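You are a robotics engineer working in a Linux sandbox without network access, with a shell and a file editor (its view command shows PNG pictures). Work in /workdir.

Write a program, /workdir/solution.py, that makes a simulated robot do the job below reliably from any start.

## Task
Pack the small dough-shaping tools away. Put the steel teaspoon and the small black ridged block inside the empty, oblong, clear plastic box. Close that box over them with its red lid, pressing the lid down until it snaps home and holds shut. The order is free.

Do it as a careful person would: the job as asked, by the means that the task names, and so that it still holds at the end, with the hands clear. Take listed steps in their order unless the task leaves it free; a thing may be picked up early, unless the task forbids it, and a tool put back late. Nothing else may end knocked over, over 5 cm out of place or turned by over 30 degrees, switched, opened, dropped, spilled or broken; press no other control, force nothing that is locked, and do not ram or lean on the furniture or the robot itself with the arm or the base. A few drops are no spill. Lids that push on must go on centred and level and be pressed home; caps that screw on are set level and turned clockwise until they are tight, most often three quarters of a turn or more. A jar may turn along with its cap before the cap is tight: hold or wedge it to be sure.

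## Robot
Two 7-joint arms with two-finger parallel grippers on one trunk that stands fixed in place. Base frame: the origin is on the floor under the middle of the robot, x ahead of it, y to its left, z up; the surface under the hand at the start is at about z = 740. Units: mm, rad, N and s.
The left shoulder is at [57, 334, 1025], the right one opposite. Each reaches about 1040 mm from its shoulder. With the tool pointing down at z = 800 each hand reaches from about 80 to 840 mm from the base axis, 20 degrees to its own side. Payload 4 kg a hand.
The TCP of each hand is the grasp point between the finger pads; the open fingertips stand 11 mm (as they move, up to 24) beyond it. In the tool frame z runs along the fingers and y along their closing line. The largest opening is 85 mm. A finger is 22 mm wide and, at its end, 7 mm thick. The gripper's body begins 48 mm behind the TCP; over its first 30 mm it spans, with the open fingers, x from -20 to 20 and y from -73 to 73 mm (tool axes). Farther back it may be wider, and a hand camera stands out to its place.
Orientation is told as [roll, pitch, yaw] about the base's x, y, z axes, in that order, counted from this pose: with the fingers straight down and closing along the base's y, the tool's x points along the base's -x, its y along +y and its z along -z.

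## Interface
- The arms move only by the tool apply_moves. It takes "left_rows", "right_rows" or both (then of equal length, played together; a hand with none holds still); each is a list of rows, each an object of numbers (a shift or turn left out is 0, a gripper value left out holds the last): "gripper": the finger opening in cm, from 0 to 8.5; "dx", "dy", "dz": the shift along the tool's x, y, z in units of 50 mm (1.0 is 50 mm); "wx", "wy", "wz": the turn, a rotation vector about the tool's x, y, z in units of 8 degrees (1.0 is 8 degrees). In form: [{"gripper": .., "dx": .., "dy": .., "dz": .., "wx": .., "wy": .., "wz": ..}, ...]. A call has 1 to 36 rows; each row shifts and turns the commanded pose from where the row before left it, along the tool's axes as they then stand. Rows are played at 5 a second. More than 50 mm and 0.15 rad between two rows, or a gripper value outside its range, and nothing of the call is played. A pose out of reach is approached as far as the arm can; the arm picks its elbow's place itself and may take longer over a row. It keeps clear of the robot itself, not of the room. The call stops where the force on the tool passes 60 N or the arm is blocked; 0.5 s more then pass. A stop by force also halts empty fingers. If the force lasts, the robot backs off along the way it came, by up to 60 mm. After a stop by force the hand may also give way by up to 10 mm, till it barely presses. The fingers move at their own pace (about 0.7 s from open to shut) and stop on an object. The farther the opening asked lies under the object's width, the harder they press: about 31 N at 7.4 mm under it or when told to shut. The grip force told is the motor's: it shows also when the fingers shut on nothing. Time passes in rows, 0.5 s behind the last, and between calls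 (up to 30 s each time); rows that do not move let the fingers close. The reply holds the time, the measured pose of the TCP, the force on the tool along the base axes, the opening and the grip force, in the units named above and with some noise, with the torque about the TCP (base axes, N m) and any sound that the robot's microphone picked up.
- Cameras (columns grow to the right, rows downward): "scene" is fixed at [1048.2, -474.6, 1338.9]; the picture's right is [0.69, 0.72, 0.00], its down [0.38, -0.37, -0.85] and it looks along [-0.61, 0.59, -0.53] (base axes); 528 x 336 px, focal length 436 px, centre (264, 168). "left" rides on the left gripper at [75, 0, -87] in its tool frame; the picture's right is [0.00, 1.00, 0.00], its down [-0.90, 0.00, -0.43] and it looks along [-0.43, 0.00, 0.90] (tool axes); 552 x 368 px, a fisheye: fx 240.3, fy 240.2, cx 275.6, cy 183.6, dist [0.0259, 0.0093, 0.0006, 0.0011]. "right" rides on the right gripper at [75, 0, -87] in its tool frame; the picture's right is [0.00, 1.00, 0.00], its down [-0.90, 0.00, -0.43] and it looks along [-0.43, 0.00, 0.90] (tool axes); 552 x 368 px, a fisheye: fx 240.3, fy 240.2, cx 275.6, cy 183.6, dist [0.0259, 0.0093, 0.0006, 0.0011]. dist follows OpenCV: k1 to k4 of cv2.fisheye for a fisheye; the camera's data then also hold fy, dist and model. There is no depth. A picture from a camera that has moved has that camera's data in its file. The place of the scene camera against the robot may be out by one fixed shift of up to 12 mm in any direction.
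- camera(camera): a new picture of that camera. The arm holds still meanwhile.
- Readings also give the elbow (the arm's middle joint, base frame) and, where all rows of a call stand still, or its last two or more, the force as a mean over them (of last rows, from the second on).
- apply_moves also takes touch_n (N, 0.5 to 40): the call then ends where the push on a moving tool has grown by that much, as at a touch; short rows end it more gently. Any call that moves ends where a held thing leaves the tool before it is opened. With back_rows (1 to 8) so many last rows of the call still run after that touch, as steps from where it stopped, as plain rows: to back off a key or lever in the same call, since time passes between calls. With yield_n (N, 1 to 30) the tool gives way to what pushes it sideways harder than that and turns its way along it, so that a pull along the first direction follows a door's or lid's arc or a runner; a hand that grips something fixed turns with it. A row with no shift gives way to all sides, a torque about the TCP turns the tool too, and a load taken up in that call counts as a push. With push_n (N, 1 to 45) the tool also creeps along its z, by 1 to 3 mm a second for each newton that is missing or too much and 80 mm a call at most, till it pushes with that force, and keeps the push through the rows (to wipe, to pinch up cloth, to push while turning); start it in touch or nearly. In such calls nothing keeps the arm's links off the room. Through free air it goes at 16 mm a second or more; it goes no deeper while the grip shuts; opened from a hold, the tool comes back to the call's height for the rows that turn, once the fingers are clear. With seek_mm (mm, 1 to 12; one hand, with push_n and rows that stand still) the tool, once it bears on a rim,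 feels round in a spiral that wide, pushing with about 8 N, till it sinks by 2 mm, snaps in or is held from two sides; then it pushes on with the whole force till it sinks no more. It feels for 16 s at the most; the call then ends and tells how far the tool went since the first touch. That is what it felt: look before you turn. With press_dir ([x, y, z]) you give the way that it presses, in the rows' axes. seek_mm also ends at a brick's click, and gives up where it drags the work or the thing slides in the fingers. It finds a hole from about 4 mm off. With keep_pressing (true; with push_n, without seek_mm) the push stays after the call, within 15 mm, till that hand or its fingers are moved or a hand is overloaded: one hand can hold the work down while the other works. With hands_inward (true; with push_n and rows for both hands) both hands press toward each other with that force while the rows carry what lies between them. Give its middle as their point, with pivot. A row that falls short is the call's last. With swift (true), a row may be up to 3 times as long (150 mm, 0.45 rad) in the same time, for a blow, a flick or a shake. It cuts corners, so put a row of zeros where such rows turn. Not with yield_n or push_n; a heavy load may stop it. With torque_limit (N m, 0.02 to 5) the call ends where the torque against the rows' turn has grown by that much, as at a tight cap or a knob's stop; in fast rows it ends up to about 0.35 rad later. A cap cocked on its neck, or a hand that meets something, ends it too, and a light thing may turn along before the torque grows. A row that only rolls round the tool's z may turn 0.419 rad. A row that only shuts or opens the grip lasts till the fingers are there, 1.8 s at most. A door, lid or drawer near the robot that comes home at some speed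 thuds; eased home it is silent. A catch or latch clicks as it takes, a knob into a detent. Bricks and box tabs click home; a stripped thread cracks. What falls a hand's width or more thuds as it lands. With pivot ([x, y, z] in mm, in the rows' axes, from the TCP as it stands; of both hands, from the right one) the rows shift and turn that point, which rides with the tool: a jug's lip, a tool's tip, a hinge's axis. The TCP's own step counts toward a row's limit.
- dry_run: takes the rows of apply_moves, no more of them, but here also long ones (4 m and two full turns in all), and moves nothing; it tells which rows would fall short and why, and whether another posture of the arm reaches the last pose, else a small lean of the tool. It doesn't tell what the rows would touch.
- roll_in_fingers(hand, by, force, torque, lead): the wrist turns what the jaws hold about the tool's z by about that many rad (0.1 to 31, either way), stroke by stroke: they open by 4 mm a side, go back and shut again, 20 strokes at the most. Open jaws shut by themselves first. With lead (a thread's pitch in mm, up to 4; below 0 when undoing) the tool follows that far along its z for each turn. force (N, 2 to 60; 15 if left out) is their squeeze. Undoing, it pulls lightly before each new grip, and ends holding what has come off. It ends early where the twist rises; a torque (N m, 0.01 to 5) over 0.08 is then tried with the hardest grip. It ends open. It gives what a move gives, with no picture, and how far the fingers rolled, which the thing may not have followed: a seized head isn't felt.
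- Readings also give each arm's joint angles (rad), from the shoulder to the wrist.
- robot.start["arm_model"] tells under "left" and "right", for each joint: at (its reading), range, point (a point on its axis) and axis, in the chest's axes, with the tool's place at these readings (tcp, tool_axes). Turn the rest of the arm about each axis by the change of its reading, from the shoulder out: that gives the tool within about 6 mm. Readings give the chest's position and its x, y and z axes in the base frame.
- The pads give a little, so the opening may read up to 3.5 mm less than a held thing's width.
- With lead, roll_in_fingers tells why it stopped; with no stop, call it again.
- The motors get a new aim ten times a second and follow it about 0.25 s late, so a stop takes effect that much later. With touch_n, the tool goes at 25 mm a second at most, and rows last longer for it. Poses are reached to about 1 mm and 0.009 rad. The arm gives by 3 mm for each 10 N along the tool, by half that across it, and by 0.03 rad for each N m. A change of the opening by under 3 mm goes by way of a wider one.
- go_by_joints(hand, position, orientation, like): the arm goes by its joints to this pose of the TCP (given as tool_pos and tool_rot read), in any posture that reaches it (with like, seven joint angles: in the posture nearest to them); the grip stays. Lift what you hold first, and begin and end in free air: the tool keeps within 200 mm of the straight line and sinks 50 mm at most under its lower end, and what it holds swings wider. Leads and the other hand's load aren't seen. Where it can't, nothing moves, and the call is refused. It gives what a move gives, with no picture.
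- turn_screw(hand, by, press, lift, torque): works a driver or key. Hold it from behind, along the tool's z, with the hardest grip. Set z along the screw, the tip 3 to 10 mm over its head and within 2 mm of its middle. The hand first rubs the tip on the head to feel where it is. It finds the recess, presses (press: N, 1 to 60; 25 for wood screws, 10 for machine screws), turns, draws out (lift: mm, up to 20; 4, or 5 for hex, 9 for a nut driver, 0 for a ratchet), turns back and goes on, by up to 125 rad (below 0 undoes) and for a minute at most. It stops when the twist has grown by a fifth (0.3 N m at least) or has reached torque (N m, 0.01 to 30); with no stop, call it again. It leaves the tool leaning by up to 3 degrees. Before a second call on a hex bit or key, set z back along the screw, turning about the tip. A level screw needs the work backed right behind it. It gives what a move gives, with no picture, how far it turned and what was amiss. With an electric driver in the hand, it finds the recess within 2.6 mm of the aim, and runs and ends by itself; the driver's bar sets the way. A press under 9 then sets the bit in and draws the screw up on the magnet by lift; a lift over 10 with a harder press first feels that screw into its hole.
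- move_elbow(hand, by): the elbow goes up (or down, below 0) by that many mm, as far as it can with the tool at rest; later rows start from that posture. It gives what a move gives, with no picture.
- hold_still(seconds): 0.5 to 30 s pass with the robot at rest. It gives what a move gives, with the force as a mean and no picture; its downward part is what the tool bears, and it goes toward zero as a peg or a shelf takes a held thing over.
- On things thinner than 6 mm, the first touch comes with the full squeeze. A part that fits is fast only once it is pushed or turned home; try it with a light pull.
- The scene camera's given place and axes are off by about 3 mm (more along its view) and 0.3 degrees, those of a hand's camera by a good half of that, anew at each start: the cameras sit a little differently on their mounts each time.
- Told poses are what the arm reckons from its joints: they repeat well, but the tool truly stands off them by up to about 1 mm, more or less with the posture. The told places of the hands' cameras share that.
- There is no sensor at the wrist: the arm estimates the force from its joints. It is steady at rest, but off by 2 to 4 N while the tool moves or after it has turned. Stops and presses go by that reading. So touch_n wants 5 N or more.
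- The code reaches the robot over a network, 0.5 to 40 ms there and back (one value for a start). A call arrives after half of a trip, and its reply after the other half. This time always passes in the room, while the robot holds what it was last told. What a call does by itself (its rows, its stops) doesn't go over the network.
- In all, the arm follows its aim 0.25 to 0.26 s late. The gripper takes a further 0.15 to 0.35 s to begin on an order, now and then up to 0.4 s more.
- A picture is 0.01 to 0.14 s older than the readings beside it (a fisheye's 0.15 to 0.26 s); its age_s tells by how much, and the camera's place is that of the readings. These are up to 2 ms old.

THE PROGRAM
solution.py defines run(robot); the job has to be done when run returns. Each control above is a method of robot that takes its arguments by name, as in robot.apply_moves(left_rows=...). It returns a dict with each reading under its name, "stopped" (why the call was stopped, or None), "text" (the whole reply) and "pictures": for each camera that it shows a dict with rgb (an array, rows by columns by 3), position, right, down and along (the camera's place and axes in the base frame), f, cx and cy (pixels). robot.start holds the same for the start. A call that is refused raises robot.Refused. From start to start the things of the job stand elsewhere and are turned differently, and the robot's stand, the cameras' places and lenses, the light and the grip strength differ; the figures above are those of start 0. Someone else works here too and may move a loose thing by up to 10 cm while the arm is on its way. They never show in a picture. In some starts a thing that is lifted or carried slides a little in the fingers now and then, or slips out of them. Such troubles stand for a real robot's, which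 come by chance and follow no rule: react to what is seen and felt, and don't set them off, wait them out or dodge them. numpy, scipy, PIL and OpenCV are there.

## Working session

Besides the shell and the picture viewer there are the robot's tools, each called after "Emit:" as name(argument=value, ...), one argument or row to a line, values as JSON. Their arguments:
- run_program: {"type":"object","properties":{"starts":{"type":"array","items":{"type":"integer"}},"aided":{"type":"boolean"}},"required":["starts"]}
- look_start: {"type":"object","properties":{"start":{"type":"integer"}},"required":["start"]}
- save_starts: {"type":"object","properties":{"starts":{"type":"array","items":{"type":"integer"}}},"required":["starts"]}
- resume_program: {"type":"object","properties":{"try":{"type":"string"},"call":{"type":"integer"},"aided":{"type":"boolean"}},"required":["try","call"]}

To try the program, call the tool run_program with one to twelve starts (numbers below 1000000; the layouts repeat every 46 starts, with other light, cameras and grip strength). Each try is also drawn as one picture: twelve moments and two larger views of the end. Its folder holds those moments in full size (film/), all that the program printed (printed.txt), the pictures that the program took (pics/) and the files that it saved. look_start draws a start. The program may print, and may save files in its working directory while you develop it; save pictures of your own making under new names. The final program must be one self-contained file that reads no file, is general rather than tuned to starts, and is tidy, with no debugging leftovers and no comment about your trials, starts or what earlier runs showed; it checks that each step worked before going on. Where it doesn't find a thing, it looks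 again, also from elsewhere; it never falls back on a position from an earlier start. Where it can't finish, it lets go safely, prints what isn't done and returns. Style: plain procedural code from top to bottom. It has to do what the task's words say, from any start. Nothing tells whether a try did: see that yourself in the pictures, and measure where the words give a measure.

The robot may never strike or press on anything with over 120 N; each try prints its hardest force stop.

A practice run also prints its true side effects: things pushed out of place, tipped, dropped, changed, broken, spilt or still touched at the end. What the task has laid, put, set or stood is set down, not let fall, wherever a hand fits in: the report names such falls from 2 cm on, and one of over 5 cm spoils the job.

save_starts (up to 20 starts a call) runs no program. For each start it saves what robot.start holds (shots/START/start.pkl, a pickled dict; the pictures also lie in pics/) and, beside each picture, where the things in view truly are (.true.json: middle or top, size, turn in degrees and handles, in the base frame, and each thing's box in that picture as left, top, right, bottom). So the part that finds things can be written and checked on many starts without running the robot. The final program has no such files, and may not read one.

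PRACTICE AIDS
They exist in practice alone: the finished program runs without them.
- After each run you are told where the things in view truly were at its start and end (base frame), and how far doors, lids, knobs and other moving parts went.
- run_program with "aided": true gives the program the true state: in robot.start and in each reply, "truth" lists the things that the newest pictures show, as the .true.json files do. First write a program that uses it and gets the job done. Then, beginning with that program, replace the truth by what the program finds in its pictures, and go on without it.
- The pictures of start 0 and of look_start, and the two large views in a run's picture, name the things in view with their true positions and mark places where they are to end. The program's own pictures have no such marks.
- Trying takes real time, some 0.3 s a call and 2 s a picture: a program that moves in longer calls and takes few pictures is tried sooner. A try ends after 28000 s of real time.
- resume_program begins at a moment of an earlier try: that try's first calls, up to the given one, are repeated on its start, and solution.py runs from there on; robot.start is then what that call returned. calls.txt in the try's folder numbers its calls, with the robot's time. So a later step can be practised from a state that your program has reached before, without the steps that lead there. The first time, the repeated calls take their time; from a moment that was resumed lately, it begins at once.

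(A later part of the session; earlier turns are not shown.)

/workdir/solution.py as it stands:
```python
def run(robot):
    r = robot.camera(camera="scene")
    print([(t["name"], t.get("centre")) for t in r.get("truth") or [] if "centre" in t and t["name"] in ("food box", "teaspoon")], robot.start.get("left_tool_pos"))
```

Emit:
resume_program(
  try="031_start106",
  call=23,
  aided=true,
)

```text
start 106: the program ran to its end; ended at 59 s after 1 calls; force stops 0; side effects: teaspoon is still touched; picture: runs/033_start106/film.png
truly, at the start (base frame, mm): teaspoon middle [559.0, 330.0, 747.0], turned -20.0 degrees; food box top [663.0, 164.0, 744.0], turned 73.0 degrees; small ridged block middle [824.0, 3.0, 746.0], turned 111.0 degrees; food box middle [663.0, 164.0, 770.0], turned 73.0 degrees; lid middle [680.0, -220.0, 753.0], turned -90.0 degrees
truly, at the end (base frame, mm): teaspoon middle [560.0, 331.0, 809.0], turned -21.0 degrees; food box top [663.0, 164.0, 744.0], turned 73.0 degrees; small ridged block middle [824.0, 3.0, 746.0], turned 111.0 degrees; food box middle [663.0, 164.0, 770.0], turned 73.0 degrees; lid middle [680.0, -220.0, 753.0], turned -90.0 degrees; salt bag middle [969.0, 342.0, 756.0], turned -80.0 degrees; salt bag middle [987.0, 245.0, 756.0], turned -62.0 degrees; sugar bag middle [966.0, 492.0, 766.0], turned -70.0 degrees
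[('teaspoon', [560.0, 331.0, 809.0]), ('food box', [663.0, 164.0, 770.0])] [561.1, 329.4, 828.2]
```

Emit:
resume_program(
  try="031_start106",
  call=24,
  aided=true,
)

```text
start 106: the program ran to its end; ended at 62 s after 1 calls; force stops 0; side effects: food box was pushed out of place; picture: runs/034_start106/film.png
truly, at the start (base frame, mm): teaspoon middle [559.0, 330.0, 747.0], turned -20.0 degrees; food box top [663.0, 164.0, 744.0], turned 73.0 degrees; small ridged block middle [824.0, 3.0, 746.0], turned 111.0 degrees; food box middle [663.0, 164.0, 770.0], turned 73.0 degrees; lid middle [680.0, -220.0, 753.0], turned -90.0 degrees
truly, at the end (base frame, mm): teaspoon middle [634.0, 224.0, 751.0], turned 65.0 degrees; food box top [639.0, 222.0, 744.0], turned 73.0 degrees; small ridged block middle [824.0, 3.0, 746.0], turned 111.0 degrees; food box middle [639.0, 222.0, 770.0], turned 73.0 degrees; lid middle [680.0, -220.0, 753.0], turned -90.0 degrees; salt bag middle [987.0, 245.0, 756.0], turned -62.0 degrees; small piece of dough middle [1031.0, 0.0, 749.0]
[('teaspoon', [634.0, 224.0, 751.0]), ('food box', [639.0, 222.0, 770.0])] [649.2, 154.9, 844.6]
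```

```bash
cd /workdir && cat build.sh && wc -l parts/*.py dev/*.py && cat parts/a_head.py parts/b_geom.py parts/c_motion.py
```

```text
#!/bin/bash
# ./build.sh | ./build.sh debug | ./build.sh debug "['drop lid near']" SEED
cd /workdir; cat parts/*.py > solution.py
[ "$1" = debug ] && cat dev/debug_tail.py >> solution.py
[ -n "$2" ] && sed "s/os_faults = FAULTLIST/$2/; s/+ SEED/+ ${3:-0}/" dev/faults.py >> solution.py
python -c "import ast;ast.parse(open('/workdir/solution.py').read())" && wc -l solution.py
    53 parts/a_head.py
    98 parts/b_geom.py
   133 parts/c_motion.py
   272 parts/d_vision.py
   131 parts/e_look.py
   251 parts/f_plan.py
   292 parts/g_task.py
    70 dev/base.py
    25 dev/cam.py
   227 dev/collect.py
    21 dev/data.py
    61 dev/debug_tail.py
     6 dev/edit.py
    19 dev/evalset.py
    58 dev/faults.py
    20 dev/layouts.py
    14 dev/mont.py
    11 dev/ov.py
    20 dev/show.py
    14 dev/show_box.py
    12 dev/show_c.py
    17 dev/show_crop.py
    17 dev/show_find.py
    20 dev/show_in.py
    12 dev/show_layers.py
    17 dev/show_n.py
    17 dev/slips.py
    28 dev/t_box.py
    25 dev/t_boxloc.py
    26 dev/t_fit.py
    13 dev/t_hand.py
    25 dev/t_in.py
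    38 dev/t_lid.py
    25 dev/t_loc.py
    50 dev/t_plan.py
    35 dev/t_search.py
    32 dev/t_tool.py
     8 dev/z.py
  2213 total
"""Pack the teaspoon and the ridged block into the clear box and snap its red lid shut.

The hand cameras find the things. What lies out of reach is drawn nearer under a fingertip; a box
that was drawn nearer is slid back once it is shut. The lid is held by its tab, hooked over the
box's near end, swung level and pressed home. Every step is checked and, if need be, tried again.

Lengths are mm and angles rad, in the base frame. A pose is (position, rotation matrix).
"""
import functools
import itertools

import cv2
import numpy as np
from scipy import ndimage, optimize
from scipy.spatial.transform import Rotation

HANDS = ("left", "right")
TOOLS = ("block", "spoon")
UP = np.array([0.0, 0.0, 1.0])
TOOL_DOWN = np.diag([-1.0, 1.0, -1.0])
CAMERA_AT = np.array([75.0, 0.0, -87.0])
WRIST_TO_TCP = 309.5
REACH = 722.0  # shoulder to wrist, with the elbow still a little bent
OPEN = 85.0
REST = {"left": (480.0, 380.0, 1000.0), "right": (480.0, -330.0, 1000.0)}
EASY_POSTURE = [0.0, 0.5, 0.0, 1.4, 0.0, 1.3, 0.0]

TABLE = 740.0
FLOOR = TABLE + 4  # of the box
RIM = TABLE + 61
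TRAVEL_Z = 860.0
AREA = ((420.0, 1120.0), (-480.0, 720.0))  # where things are looked for: x range, y range

# Footprints (length, width, corner radius), tops, and the heights of the things' own frames.
SHAPE = {"block": (60, 28, 2), "spoon": (140, 29, 14), "lid": (170, 98, 27), "box": (161, 89, 23)}
TOP = {"block": TABLE + 13, "spoon": TABLE + 14, "lid": TABLE + 27, "box": RIM}
HEIGHT = {"block": TABLE + 7, "spoon": TABLE + 7, "lid": TABLE + 13, "box": RIM}
BULK = {"block": [((-31, -15, -7), (31, 15, 7))], "lid": [((-88, -50, -9), (86, 50, 9))],
        "spoon": [((-72, -4, -5), (24, 4, 7)), ((22, -15, -7), (72, 15, 5))]}
LEAST_LIKENESS = {"block": 0.75, "spoon": 0.55, "lid": 0.45, "box": 0.25}

# Openings on the way down to a thing, on it, and to let it go.
GRIP = {"block": (80.0, 60.0, 72.0), "spoon": (36.0, 6.0, 14.0), "box": (35.0, 7.0, 35.0), "lid": (60.0, 50.0, 60.0)}
PITCHES = (0.0, 0.17, -0.17, 0.35, -0.35)
LID_IN_HAND = np.array([93.9, 0.0, 9.3]), np.diag([1.0, -1.0, -1.0])  # held by its tab, in the tool frame

state = {}


class Setback(Exception):
    """A step did not work this time."""


# ---------------------------------------------------------------- geometry

def turn(vector):
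    return Rotation.from_rotvec(vector).as_matrix()


def heading(angle):
    return np.array([np.cos(angle), np.sin(angle), 0.0])


def wrap(angle):
    return (angle + np.pi) % (2 * np.pi) - np.pi


def yaw_of(pose):
    return np.arctan2(pose[1][1, 0], pose[1][0, 0])


def tool_axes(azimuth, lean=0.0, towards=0.0):
    """Fingers down with the camera on the side `azimuth`, then swung by `lean` to point `towards`."""
    return turn(np.cross(heading(towards), UP) * lean) @ turn(UP * (azimuth + np.pi)) @ TOOL_DOWN


def swing_and_azimuth(axes):
    """The inverse of tool_axes: the swing as a rotation vector, and the camera's azimuth."""
    normal = np.cross(-UP, axes[:, 2])
    size = np.linalg.norm(normal)
    swing = normal * np.arctan2(size, -axes[2, 2]) / max(size, 1e-9)
    camera_side = turn(-swing) @ axes[:, 0]
    return swing, np.arctan2(camera_side[1], camera_side[0])


def tip_length(opening):
    """How far the fingertips stand beyond the TCP; they swing on their links."""
    return np.sqrt(57.5 ** 2 - (opening / 2 - 5.5) ** 2) - 33.0


def gripper_blocks(opening):
    """The gripper as blocks (low corner, high corner) in the tool frame."""
    half, tip = opening / 2, tip_length(opening)
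    side = [((-11, half, tip - 20), (11, half + 8, tip)),
            ((-12, half, tip - 45), (12, half + 15, tip - 20)),
            ((-20, half, tip - 60), (20, half + 31, tip - 45)),
            ((-20, half, -78), (20, max(half + 31, 64), tip - 60))]
    mirrored = [((a[0], -b[1], a[2]), (b[0], -a[1], b[2])) for a, b in side]
    return side + mirrored + [((-20, -40, -78), (20, 40, -54)), ((-40, -45, -200), (40, 45, -70))]


def block_points(low, high, spacing):
    counts = [int(np.ceil((b - a) / spacing)) + 1 for a, b in zip(low, high)]
    return np.array(list(itertools.product(*map(np.linspace, low, high, counts))))


@functools.lru_cache
def gripper_points(opening):
    return np.concatenate([block_points(low, high, 6.0) for low, high in gripper_blocks(opening)])


def shoulder(hand):
    return state["shoulder"][hand]


def bearing(hand, point):
    offset = point - shoulder(hand)
    return np.arctan2(offset[1], offset[0])


def wrist(pose):
    return pose[0] - WRIST_TO_TCP * pose[1][:, 2]


def wrist_roll(hand, pose):
    """The roll of the hand against its arm: 0 with the camera facing away from the shoulder."""
    return wrap(swing_and_azimuth(pose[1])[1] - bearing(hand, wrist(pose)))


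def reachable(hand, pose, spare=0.0):
    return (np.linalg.norm(wrist(pose) - shoulder(hand)) < REACH - spare
            and abs(wrist_roll(hand, pose)) < 2.45)


def compose(pose, inner):
    return pose[0] + pose[1] @ inner[0], pose[1] @ inner[1]


def inverse(pose):
    return -pose[1].T @ pose[0], pose[1].T


def raised(pose, height):
    return pose[0] + UP * height, pose[1]


def apart(one, other):
    """How far two places of an oblong thing differ, its turn counted in."""
    return np.linalg.norm((one[0] - other[0])[:2]) + 25 * abs(wrap(2 * (yaw_of(one) - yaw_of(other))))


# ---------------------------------------------------------------- motion

def reading(hand, name):
    return np.array(state["reply"][f"{hand}_{name}"], float)


def measured(hand):
    axes = Rotation.from_euler("xyz", reading(hand, "tool_rot")).as_matrix() @ TOOL_DOWN
    return reading(hand, "tool_pos"), axes


def rows_between(start, end, step):
    spin = Rotation.from_matrix(start[1].T @ end[1]).as_rotvec()
    count = int(max(1, np.ceil(np.linalg.norm(end[0] - start[0]) / step),
                    np.ceil(np.linalg.norm(spin) / 0.14)))
    rows = []
    for i in range(count):
        shift = (start[1] @ turn(spin * i / count)).T @ (end[0] - start[0])
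        values = np.r_[shift / 50, spin / np.radians(8)] / count
        rows.append(dict(zip(("dx", "dy", "dz", "wx", "wy", "wz"), values.tolist())))
    return rows


def play(hand, rows, **options):
    """Play one call's rows. Returns why the hand stopped short, or None."""
    reply = state["reply"] = state["robot"].apply_moves(**{f"{hand}_rows": rows}, **options)
    state["snapped"] |= "snap" in reply["text"]
    why = reply["stopped"] or ("out of reach" if "out of reach" in reply["text"] else None)
    if why:
        state["aim"][hand] = measured(hand)
    return why


def follow(hand, poses, step=40.0, **options):
    """Move straight from pose to pose. Returns why the hand stopped short, or None."""
    stops = [state["aim"][hand]] + list(poses)
    rows = [row for a, b in zip(stops, stops[1:]) for row in rows_between(a, b, step)]
    state["aim"][hand] = stops[-1]
    for first in range(0, len(rows), 36):
        why = play(hand, rows[first:first + 36], **options)
        if why:
            return why
    return None


def move(hand, poses, step=40.0):
    """Move straight from pose to pose; a Setback if the hand doesn't get there."""
    why = follow(hand, poses, step)
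    if why == "out of reach" and np.linalg.norm(state["aim"][hand][0] - poses[-1][0]) < 40:
        why = follow(hand, poses[-1:], step)
    if why:
        raise Setback(f"the {hand} hand stopped short: {why}")


def touch_down(hand, pose, above, below=0.0):
    """Go down to a pose, the last stretch by feel. Returns how far above it the hand met something, or None."""
    move(hand, [raised(pose, above)], step=20.0)
    why = follow(hand, [raised(pose, -below)], step=4.0, touch_n=5)
    if why and "force" not in why:
        raise Setback(f"the {hand} hand stopped short: {why}")
    return measured(hand)[0][2] - pose[0][2] if why else None


def set_opening(hand, opening):
    if state["opening"][hand] != opening:
        state["opening"][hand] = None if play(hand, [{"gripper": opening / 10}]) else opening


def within_reach(hand, pose):
    """The pose, drawn level towards the shoulder as far as the arm needs."""
    offset = wrist(pose) - shoulder(hand)
    level = np.hypot(*offset[:2])
    excess = max(0.0, level - np.sqrt((REACH + 4) ** 2 - offset[2] ** 2))
    return pose[0] - excess * offset * [1, 1, 0] / level, pose[1]


def rise(hand):
    follow(hand, [raised(state["aim"][hand], 62)], step=15.0)


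def go_over(hand, goal, height, step):
    """Go over the things to a pose, rolling the wrist the way round that its joint allows."""
    start = state["aim"][hand]
    joints = reading(hand, "joint angles")
    roll = (joints[6] + joints[4] * np.cos(joints[5])) * (1 if hand == "right" else -1)
    swing_a, azimuth_a = swing_and_azimuth(start[1])
    expected = bearing(hand, wrist(start)) + roll
    azimuth_a = expected + wrap(azimuth_a - expected)
    swing_b = swing_and_azimuth(goal[1])[0]
    azimuth_b = bearing(hand, wrist(goal)) + wrist_roll(hand, goal)
    a, b = (p + UP * max(0.0, height - p[2]) for p in (start[0], goal[0]))
    count = 1 + int(max(np.linalg.norm(b - a) / step,
                        np.hypot(azimuth_b - azimuth_a, np.linalg.norm(swing_b - swing_a)) / 0.13))
    way = [within_reach(hand, (a + (b - a) * s,
                               turn(swing_a + (swing_b - swing_a) * s)
                               @ tool_axes(azimuth_a + (azimuth_b - azimuth_a) * s)))
           for s in np.linspace(0, 1, count + 1)]
    move(hand, way + [goal], step=step + 5)


def rest(hand):
    """Draw a hand back, and out of the shoulder's reversed posture, which shortens its reach."""
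    pose = np.array(REST[hand]), tool_axes(0.0)
    go_over(hand, pose, TRAVEL_Z, 40.0)
    if reading(hand, "joint angles")[1] < 0:
        state["reply"] = state["robot"].go_by_joints(hand=hand, position=list(REST[hand]),
                                                     orientation=[0.0, 0.0, np.pi], like=EASY_POSTURE)
        state["aim"][hand] = measured(hand)
    state["busy"].discard(hand)


def travel(hand, goal, height=TRAVEL_Z, step=40.0):
    """Bring a hand to a pose, with the other one out of its way."""
    for other in state["busy"] - {hand}:
        rest(other)
    state["busy"].add(hand)
    go_over(hand, goal, height, step)


def view_pose(hand, target, distance, azimuth, sight):
    """The most upright pose from which the camera sees the target along `sight` (tool axes), or None."""
    towards = bearing(hand, target)
    sight = np.array(sight) / np.linalg.norm(sight)
    for lean in np.radians(np.arange(0, 61, 3)):
        axes = tool_axes(azimuth, lean, towards)
        position = target - axes @ (sight * distance + CAMERA_AT)
        back = -axes @ sight
        pose = position + back * max(0.0, 850 - position[2]) / max(back[2], 0.5), axes
        if reachable(hand, pose) and pose[0][2] > 849:
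            return pose
    return None
```

```bash
cd /workdir && cat parts/d_vision.py parts/e_look.py
```

```text
# ---------------------------------------------------------------- pictures

def project(picture, points):
    """Pixels (column, row) of base-frame points in a fisheye picture."""
    offset = points - picture["position"]
    x, y, z = (offset @ np.array(picture[axis]) for axis in ("right", "down", "along"))
    radius = np.hypot(x, y) + 1e-9
    angle = np.arctan2(radius, z)
    scale = angle * np.polyval([*picture["dist"][::-1], 1.0], angle ** 2) / radius
    return np.stack([picture["cx"] + picture["f"] * x * scale,
                     picture["cy"] + picture["fy"] * y * scale], -1).astype(np.float32)


def cover(picture, blocks, pose):
    """Strike out the pixels on which blocks, given in the frame of a pose, fall."""
    for low, high in blocks:
        pixels = project(picture, pose[0] + block_points(low, high, 10) @ pose[1].T)
        hull = cv2.convexHull(pixels.astype(np.int32))
        cv2.fillConvexPoly(picture["clear"], hull, 0)
        cv2.polylines(picture["clear"], [hull], True, 0, 8)


def prepare(hand, picture, pose, opening):
    """Add to a hand's picture its table colours and its clear part: in the lens circle, off the gripper."""
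    picture = dict(picture, position=pose[0] + pose[1] @ CAMERA_AT,
                   clear=np.zeros(picture["rgb"].shape[:2], np.uint8))
    cv2.circle(picture["clear"], (int(picture["cx"]), int(picture["cy"])), int(1.09 * picture["f"]), 1, -1)
    cover(picture, gripper_blocks(opening)[:-1], pose)
    picture["wood"], picture["mat"] = table_colours(hand, picture)
    return picture


def plan_view(picture, height, area=AREA, cell=2.0):
    """The picture laid flat at a height: log colours, and where they are valid. Rows run along x."""
    x, y = np.meshgrid(np.arange(*area[0], cell), np.arange(*area[1], cell), indexing="ij")
    pixels = project(picture, np.stack([x, y, np.full_like(x, height)], -1))
    colours = cv2.remap(np.log(picture["rgb"].astype(np.float32) + 4), pixels, None, cv2.INTER_LINEAR)
    return colours, cv2.remap(picture["clear"], pixels, None, cv2.INTER_NEAREST) > 0


def table_colours(hand, picture):
    """The log colour of the bare wood, and how much lighter the white mat is.

    A camera's exposure varies but its tint does not, so the wood is known by its tint in the first, wide view.
    """
    colours, valid = plan_view(picture, TABLE, cell=4.0)
    samples = cv2.blur(colours, (3, 3))[30:-20][valid[30:-20]]
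    red, light, blue = samples.T
    tints = samples - light[:, None]
    if hand not in state["tint"]:
        state["tint"][hand] = np.median(tints[(red - blue > 0.1) & (red - light < 0.5) & (light < np.log(150))], axis=0)
    unlike = np.linalg.norm(tints - state["tint"][hand], axis=1)
    brown = unlike < unlike.min() + 0.1
    wood = np.median(light[brown]) + np.median(tints[brown], axis=0)
    white = (light > wood[1] + 0.8) & (red - blue < 0.25)
    return wood, np.percentile(light[white], 60) - wood[1] if white.sum() > 300 else 1.1


def ramp(values, low, high):
    return np.clip((values - low) / (high - low), 0, 1).astype(np.float32)


def disc(diameter, cell):
    return cv2.getStructuringElement(cv2.MORPH_ELLIPSE, (2 * int(diameter / cell / 2) + 1,) * 2)


def redness(colours):
    """For colours divided by the wood's: about 0 on wood, grey and white, and about 1 on the lid, even in glare."""
    return (colours @ [1.0, -1.6, 0.6]).astype(np.float32)


def layers(picture, height, area=AREA, cell=2.0):
    """Plan views, each from 0 to 1, of what the picture shows at a height."""
    colours, valid = plan_view(picture, height, area, cell)
    red, light, blue = np.moveaxis(colours - picture["wood"], -1, 0).astype(np.float32)
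    grey = ramp(cv2.GaussianBlur(blue - red, None, 1.2 / cell), 0.08, 0.25)
    reds = ramp(redness(np.exp(colours - picture["wood"])), 0.2, 0.4)
    wood = (1 - grey) * ramp(cv2.GaussianBlur(red - light, None, 1.2 / cell), 0.22, 0.1) * ramp(light, 0.8, 0.5)
    level = np.maximum(cv2.morphologyEx(light, cv2.MORPH_CLOSE, disc(30, cell)), picture["mat"] - 0.12)
    mat = grey * ramp(light - level, -0.3, -0.08)
    white = cv2.morphologyEx(cv2.morphologyEx(mat, cv2.MORPH_OPEN, disc(10, cell)), cv2.MORPH_CLOSE, disc(16, cell))
    white = cv2.dilate(white, disc(8, cell))
    border = white * cv2.dilate(wood, disc(8, cell))
    thing = np.clip(1 - wood - mat * white - border, 0, 1)
    ridge = cv2.morphologyEx(cv2.GaussianBlur(light, None, 1.0 / cell), cv2.MORPH_TOPHAT, disc(12, cell))
    pale = ramp(light - picture["mat"], -0.35, -0.2)
    olive = ramp(cv2.GaussianBlur(2 * light - red - blue, None, 6 / cell), 0.02, 0.06)
    found = dict(seen=np.ones_like(light), red=reds, thing=thing, pale=pale,
                 steel=np.minimum(thing, grey) * (1 - reds), wood=wood * (1 - olive), grey=grey * (1 - olive),
                 rim=(1 - pale) * grey * ramp(ridge, 0.02, 0.1))
    found = {name: (layer * valid).astype(np.float32) for name, layer in found.items()}
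    return dict(found, corner=np.array([area[0][0], area[1][0]]), cell=cell)


# ---------------------------------------------------------------- finding things

def outline(length, width, radius, count=48):
    """Points evenly spread round a rounded oblong, and its outward normals there."""
    angles = np.concatenate([np.linspace(q, q + 1, 12) for q in range(4)] + [[4]]) * np.pi / 2
    normals = np.c_[np.cos(angles), np.sin(angles)]
    corners = np.r_[np.repeat([[1, 1], [-1, 1], [-1, -1], [1, -1]], 12, axis=0), [[1, 1]]]
    points = corners * [length / 2 - radius, width / 2 - radius] + radius * normals
    along = np.r_[0, np.cumsum(np.linalg.norm(np.diff(points, axis=0), axis=1))]
    even = (np.arange(count) + 0.5) * along[-1] / count
    return [np.c_[np.interp(even, along, v[:, 0]), np.interp(even, along, v[:, 1])] for v in (points, normals)]


def lattice(length, width, columns, rows, middle=0.0):
    return np.array(list(itertools.product(np.linspace(-length / 2, length / 2, columns) + middle,
                                           np.linspace(-width / 2, width / 2, rows))))


def under(view, layer, places, points):
    """A layer's values under a shape's points, for each place (x, y, yaw) of that shape."""
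    x, y, yaw = np.asarray(places, np.float32).T[:, :, None]
    u, v = points.astype(np.float32).T
    rows = (x - view["corner"][0] + u * np.cos(yaw) - v * np.sin(yaw)) / view["cell"]
    columns = (y - view["corner"][1] + u * np.sin(yaw) + v * np.cos(yaw)) / view["cell"]
    return cv2.remap(view[layer], columns.astype(np.float32), rows.astype(np.float32), cv2.INTER_LINEAR)


def likeness(kind, view, places):
    """How well a kind of thing fits each place: about 1 at best."""
    def at(layer, points):
        return under(view, layer, places, points)

    def mean(layer, points):
        return at(layer, points).mean(1)

    def crowded(layer, points):
        return mean(layer, points) + 1 - mean("seen", points)

    def overrun(*ends):
        return np.max([mean("thing", lattice(8, 6, 2, 3, end)) for end in ends], axis=0)

    if kind == "block":
        flat = mean("steel", lattice(52, 20, 7, 3)) - 1.5 * crowded("thing", outline(74, 42, 8, 24)[0])
        on_its_side = mean("steel", lattice(58, 9, 7, 2)) ** 2 - crowded("thing", outline(80, 32, 8, 24)[0])
        return np.maximum(flat, 0.97 * on_its_side - 0.3 * overrun(-44, 44))
    if kind == "spoon":
        bowl = mean("steel", outline(34, 18, 9, 10)[0] + [48, 0])
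        handle = np.minimum(mean("steel", lattice(30, 0, 5, 1, -48)), mean("steel", lattice(35, 0, 5, 1, -3)))
        around = np.r_[lattice(85, 26, 6, 2, -30), lattice(75, 44, 4, 2, -30), lattice(24, 44, 3, 2, 48)]
        return (0.7 * np.sqrt(bowl * np.minimum(1, 1.6 * handle)) + 0.3 * handle * bowl
                - 1.5 * crowded("thing", around) - 0.3 * overrun(-82, 86))
    if kind == "lid":
        return (mean("red", outline(160, 88, 18, 32)[0]) * mean("red", lattice(110, 40, 4, 2))
                - crowded("red", outline(182, 110, 28, 32)[0]))
    # The clear box shows as a grey patch with a light rim over the wood, and hardly at all over the mat.
    rim, normals = outline(158, 86, 21, 40)
    inside = lattice(130, 60, 5, 3)
    ring = at("rim", rim) * at("grey", rim - 7 * normals)
    framed = (ring * at("wood", rim + 7 * normals)).mean(1)
    return ((ring.mean(1) + framed) / (0.6 + 1.4 * np.maximum(mean("seen", rim) - mean("pale", rim), 0.3))
            * (1 - mean("seen", inside) + mean("grey", inside)) ** 2
            * ramp(framed, 0.0, 0.2) * ramp(mean("seen", rim), 0.3, 0.75))


def blank_the_known(view, picture, height):
    """Take the floor, the box and the lid out of a plan view, so that a tool right beside them shows."""
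    cells = np.moveaxis(np.indices(view["seen"].shape), 0, -1) * view["cell"] + view["corner"]
    points = np.dstack([cells, np.full(view["seen"].shape, height)])
    sights = (picture["position"] - points) / (picture["position"][2] - height)
    unknown = points[..., 0] > near_edge() + 4
    for kind in {"box", "lid"} & set(state["things"]):
        for level in np.linspace(0, TOP[kind] - height, 4):
            taper = 0.14 * (RIM - height - level) if kind == "box" else 0.0
            unknown &= gap(kind, state["things"][kind], points + sights * level) > 4 - taper
    view["thing"] *= unknown
    view["steel"] *= unknown


def search(kind, picture, area, height):
    """The best likeness of a thing in a picture, and its place (x, y, yaw)."""
    layer, core, least, full_turn = {"block": ("steel", 10, 0.7, np.pi), "spoon": ("steel", 3, 0.3, 2 * np.pi),
                                     "lid": ("red", 50, 0.7, np.pi), "box": ("grey", 70, 0.65, np.pi)}[kind]
    view = layers(picture, height, area)
    if kind in TOOLS and state["things"]:
        blank_the_known(view, picture, height)
    share, seen = (cv2.blur(view[name], (1 + core // 2,) * 2) for name in (layer, "seen"))
    likely = share > least * np.maximum(seen, 0.4)
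    spots = (np.argwhere(likely[::2, ::2]) * 2 * view["cell"] + view["corner"])[:30000]
    if not len(spots):
        return 0.0, None
    yaws = np.arange(0, full_turn, np.radians(5))
    scores = np.array([likeness(kind, view, np.c_[spots, np.full(len(spots), yaw)]) for yaw in yaws])
    best_yaws, best_spots = np.unravel_index(np.argsort(-scores, axis=None)[:12], scores.shape)
    steps = np.array(list(itertools.product(range(-3, 4), repeat=3))) * [1, 1, 0.02]
    places = np.concatenate([place + steps for place in np.c_[spots[best_spots], yaws[best_yaws]]])
    best = places[np.argmax(likeness(kind, view, places))]
    scores = likeness(kind, view, best + steps)
    weights = np.exp((scores - scores.max()) / 0.02)
    return float(scores.max()), best + weights @ steps / weights.sum()


def fit_edges(kind, picture, pose):
    """Move the pose of the lid or the box till its outline lies on the picture's edges.

    Returns the pose and the share of the outline that was found there.
    """
    top, bottom, contrast, tilt_cost = {"lid": (5.0, -8.5, 0.08, 10.0), "box": (0.0, -2.0, 0.04, 1e4)}[kind]
    points, normals = (np.c_[v, np.zeros(96)] for v in outline(*SHAPE[kind], 96))
    colours = (picture["rgb"] + 4.0) / np.exp(picture["wood"])
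    signal = redness(colours) if kind == "lid" else colours[..., 1].astype(np.float32)
    costs = np.array([0.1, 0.1, 0.1 if kind == "lid" else 1.0, tilt_cost, tilt_cost, 1.0])
    centre, axes = pose
    for span in (9, 9, 5, 3, 3):
        eye = (picture["position"] - centre) @ axes
        facing = np.sum((eye - points) * normals, axis=1)
        edge = points + np.outer(np.where(facing > 0, bottom, top), UP)
        across = normals - np.outer(facing / (eye[2] - edge[:, 2]), UP)
        levers = np.c_[across, np.cross(edge, across)]
        offsets = np.arange(-span - 1, span + 1.1, 0.25)
        pixels = project(picture, centre + (edge[:, None] + offsets[:, None] * normals[:, None]) @ axes.T)
        profiles = cv2.remap(signal, pixels, None, cv2.INTER_CUBIC)
        slopes = -4 * ndimage.gaussian_filter1d(profiles, 3, axis=1, order=1)[:, 4:-4]
        found = offsets[4:-4][slopes.argmax(1)]
        good = cv2.remap(picture["clear"], pixels, None, cv2.INTER_NEAREST).all(1) & (slopes.max(1) > contrast)
        if good.sum() < 20:
            return pose, 0.0
        step = optimize.least_squares(lambda s: np.r_[levers[good] @ s - found[good], s * costs],
                                      np.zeros(6), loss="cauchy", f_scale=span / 6, x_scale="jac").x
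        centre, axes = centre + axes @ step[:3], axes @ turn(step[3:])
    return (centre, axes), float(np.mean(good * np.exp(-(levers @ step - found) ** 2)))


def locate(kind, picture, area=AREA):
    """The likeness and the pose of a thing in a picture; the pose is None where it isn't seen."""
    heights = [HEIGHT[kind]] + ([RIM] if kind == "lid" else [])
    above = 4.0 if kind == "lid" else 0.0
    score, place, height = max((search(kind, picture, area, h + above) + (h,) for h in heights),
                               key=lambda found: found[0])
    if score < LEAST_LIKENESS[kind]:
        return score, None
    pose = np.r_[place[:2], height], turn(UP * place[2])
    if kind in ("lid", "box"):
        pose, share = fit_edges(kind, picture, pose)
        if share < 0.25:
            return score, None
    if kind == "box":
        pose = np.r_[pose[0][:2], RIM], turn(UP * yaw_of(pose))
    if kind == "lid":
        # The lid's x runs from the tab to the far end; on the table the tab props its own end up.
        height = height if pose[1][2, 2] > 0.965 else HEIGHT[kind]
        lying = height < RIM or "lid" not in state["things"]
        if pose[1][:, 0] @ (UP if lying else -state["things"]["lid"][1][:, 0]) > 0:
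            pose = pose[0], pose[1] @ turn(UP * np.pi)
        pose = np.r_[pose[0][:2], height], turn(UP * yaw_of(pose)) @ turn([0, 0.055 * (height < RIM), 0])
    return score, pose


def shows_in_box(kind, picture):
    """Does a tool stand out anywhere on the floor of the box?

    The block is darker or, where it gleams, bluer than the floor. The spoon's bowl is streaked.
    """
    box = state["things"]["box"]
    x, y, _ = box[0]
    colours, valid = plan_view(picture, FLOOR + 12, ((x - 130, x + 130), (y - 130, y + 130)), 1.0)
    red, light, blue = np.moveaxis(cv2.GaussianBlur(colours, None, 0.7), -1, 0)
    if kind == "block":
        signal = cv2.GaussianBlur(blue - red - 0.15 * np.minimum(light, np.median(light[70:190, 70:190])), None, 2)
        inside, around, least = lattice(52, 20, 9, 4), outline(72, 40, 8, 32)[0], 0.04
        spots, yaws = lattice(80, 44, 21, 12), np.arange(0, np.pi, 0.13)
    else:
        signal = cv2.dilate(cv2.morphologyEx(light, cv2.MORPH_BLACKHAT, disc(7, 1.0)), disc(9, 1.0))
        inside, around, least = lattice(32, 18, 7, 4, 48), outline(58, 42, 20, 32)[0] + [48, 0], 0.07
        spots, yaws = lattice(24, 40, 9, 11), np.add.outer([0, np.pi], np.linspace(-0.3, 0.3, 7)).ravel()
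    view = dict(signal=(signal * valid).astype(np.float32), corner=np.array([x - 130, y - 130]), cell=1.0)
    places = [[*centre, yaw_of(box) + yaw] for centre in box[0][:2] + spots @ box[1][:2, :2].T for yaw in yaws]
    return np.max(np.percentile(under(view, "signal", places, inside), 25, axis=1)
                  - np.percentile(under(view, "signal", places, around), 55, axis=1)) > least


# ---------------------------------------------------------------- looking

def snapshot(hand):
    picture = state["robot"].camera(camera=hand)["pictures"][hand]
    return prepare(hand, picture, measured(hand), float(reading(hand, "grip_width")))


def look(hand):
    """A new picture from a hand. What it shows of the bare table goes into the chart."""
    picture = snapshot(hand)
    if state["held"]:
        cover(picture, BULK[state["held"]["kind"]], compose(measured(hand), state["held"]["in hand"]))
    view = layers(picture, TABLE)
    chart = state.setdefault("chart", dict(corner=view["corner"], cell=view["cell"], bare=0.0, wood=0.0, seen=0.0))
    chart["bare"] = np.maximum(chart["bare"], cv2.medianBlur(view["seen"] - view["thing"], 5))
    chart["wood"] = chart["wood"] + view["wood"]
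    chart["seen"] = chart["seen"] + view["seen"]
    return picture


def near_edge():
    """The x at which the table begins."""
    chart = state["chart"]
    share = chart["wood"][:, 100:-100].sum(1) / (chart["seen"][:, 100:-100].sum(1) + 50)
    return chart["corner"][0] + chart["cell"] * np.argmax(share > 0.7 * share.max())


def survey(kinds):
    """Look over the whole table for these things, and again from elsewhere while one is missing."""
    best = {}
    for lanes, height in (({"right": -170, "left": 300}, 1000), ({"left": 450, "right": -20}, 940),
                          ({"right": -300, "left": 130}, 940)):
        for hand, y in lanes.items():
            for x, lean in ((600, 0.0), (720, 0.17), (820, 0.42)):
                travel(hand, within_reach(hand, (np.array([x, y, height], float), tool_axes(0.0, lean))))
                set_opening(hand, OPEN)
                picture = look(hand)
                for kind in kinds:
                    score, pose = locate(kind, picture)
                    if pose is not None:
                        score -= 0.0003 * np.linalg.norm((pose[0] - picture["position"])[:2])
                        best[kind] = max(best.get(kind, (-1, None)), (score, pose), key=lambda found: found[0])
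        state["things"].update({kind: found[1] for kind, found in best.items()})
        if len(best) == len(kinds):
            return True
    raise Setback("can't find the " + " or the ".join(kind for kind in kinds if kind not in best))


def spot(kind, picture):
    """The thing's pose in a picture, near where it was last seen; None if it isn't there."""
    before = state["things"][kind]
    x, y, _ = before[0]
    pose = locate(kind, picture, ((x - 220, x + 220), (y - 220, y + 220)))[1]
    if pose is not None and kind in ("block", "box") and pose[1][:, 0] @ before[1][:, 0] < 0:
        return pose[0], pose[1] @ turn(UP * np.pi)
    return pose


def look_closely(hand, kind, azimuth=None):
    """Note where a thing is now. Returns the picture if a close view showed it about where it was thought to be."""
    before = state["things"][kind]
    towards = bearing(hand, before[0])
    roll = 0.0 if azimuth is None else wrap(azimuth - towards)
    sight = (-0.35, 0.0, 1.0) if kind in TOOLS else (-0.2, 0.0, 1.0)
    for distance, spin in ((210, roll), (210, roll - np.copysign(0.7, roll)), (300, 0.0)):
        pose = view_pose(hand, before[0], distance, towards + spin, sight)
        if pose is not None:
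            travel(hand, pose)
            set_opening(hand, OPEN)
            picture = look(hand)
            found = spot(kind, picture)
            if found is not None:
                state["things"][kind] = found
                return picture if distance == 210 and apart(before, found) < 35 else None
    survey([kind])
    return None


def measure(hand, kind):
    """Place the lid or the box finely: two opposite views cancel the camera's own offset."""
    towards = bearing(hand, state["things"][kind][0])
    side = np.copysign(np.pi / 2, wrist_roll(hand, state["aim"][hand]))
    views = []
    for azimuth in (towards + side, towards - side):
        if not look_closely(hand, kind, azimuth):
            raise Setback(f"the {kind} is not where it was")
        views.append(state["things"][kind])
    (centre, axes), (other_centre, other_axes) = views
    spin = Rotation.from_matrix(axes.T @ other_axes).as_rotvec()
    if np.linalg.norm(centre - other_centre) > 12 or np.linalg.norm(spin) > 0.08:
        raise Setback(f"the two views of the {kind} disagree")
    state["things"][kind] = (centre + other_centre) / 2, axes @ turn(spin / 2)


def lid_in_hand(hand):
    """The held lid's pose in the tool frame, as the hand's camera sees it."""
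    picture, tool = snapshot(hand), measured(hand)
    fits = [fit_edges("lid", picture, compose(tool, compose((np.zeros(3), turn([0, -droop, 0])), LID_IN_HAND)))
            for droop in (0.0, 0.15, 0.3)]
    pose, share = max(fits, key=lambda fit: fit[1])
    if share < 0.3:
        raise Setback("the lid sits askew in the hand")
    return compose(inverse(tool), pose)


def check_packed(kind):
    """Count a tool as packed once a picture shows it in the box, and not beside it."""
    hand = min(state["busy"] or HANDS, key=lambda hand: distance_from(hand, state["things"]["box"]))
    for spin in (0.0, 1.2, -1.2, 0.0):
        picture = look_closely(hand, "box", bearing(hand, state["things"]["box"][0]) + spin)
        if picture and spot(kind, picture) is not None:
            break
        if picture and shows_in_box(kind, picture):
            del state["things"][kind]
            state["packed"].append(kind)
            return
    raise Setback(f"the {kind} does not show in the box")


def take_stock():
    """Find again whatever may have moved."""
    look_closely(nearest_hand("lid"), "lid")
    if not lid_is_on():
        look_closely(nearest_hand("box"), "box")
    for kind in [kind for kind in TOOLS if kind in state["things"]]:
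        try:
            look_closely(nearest_hand(kind), kind)
        except Setback:
            check_packed(kind)
```

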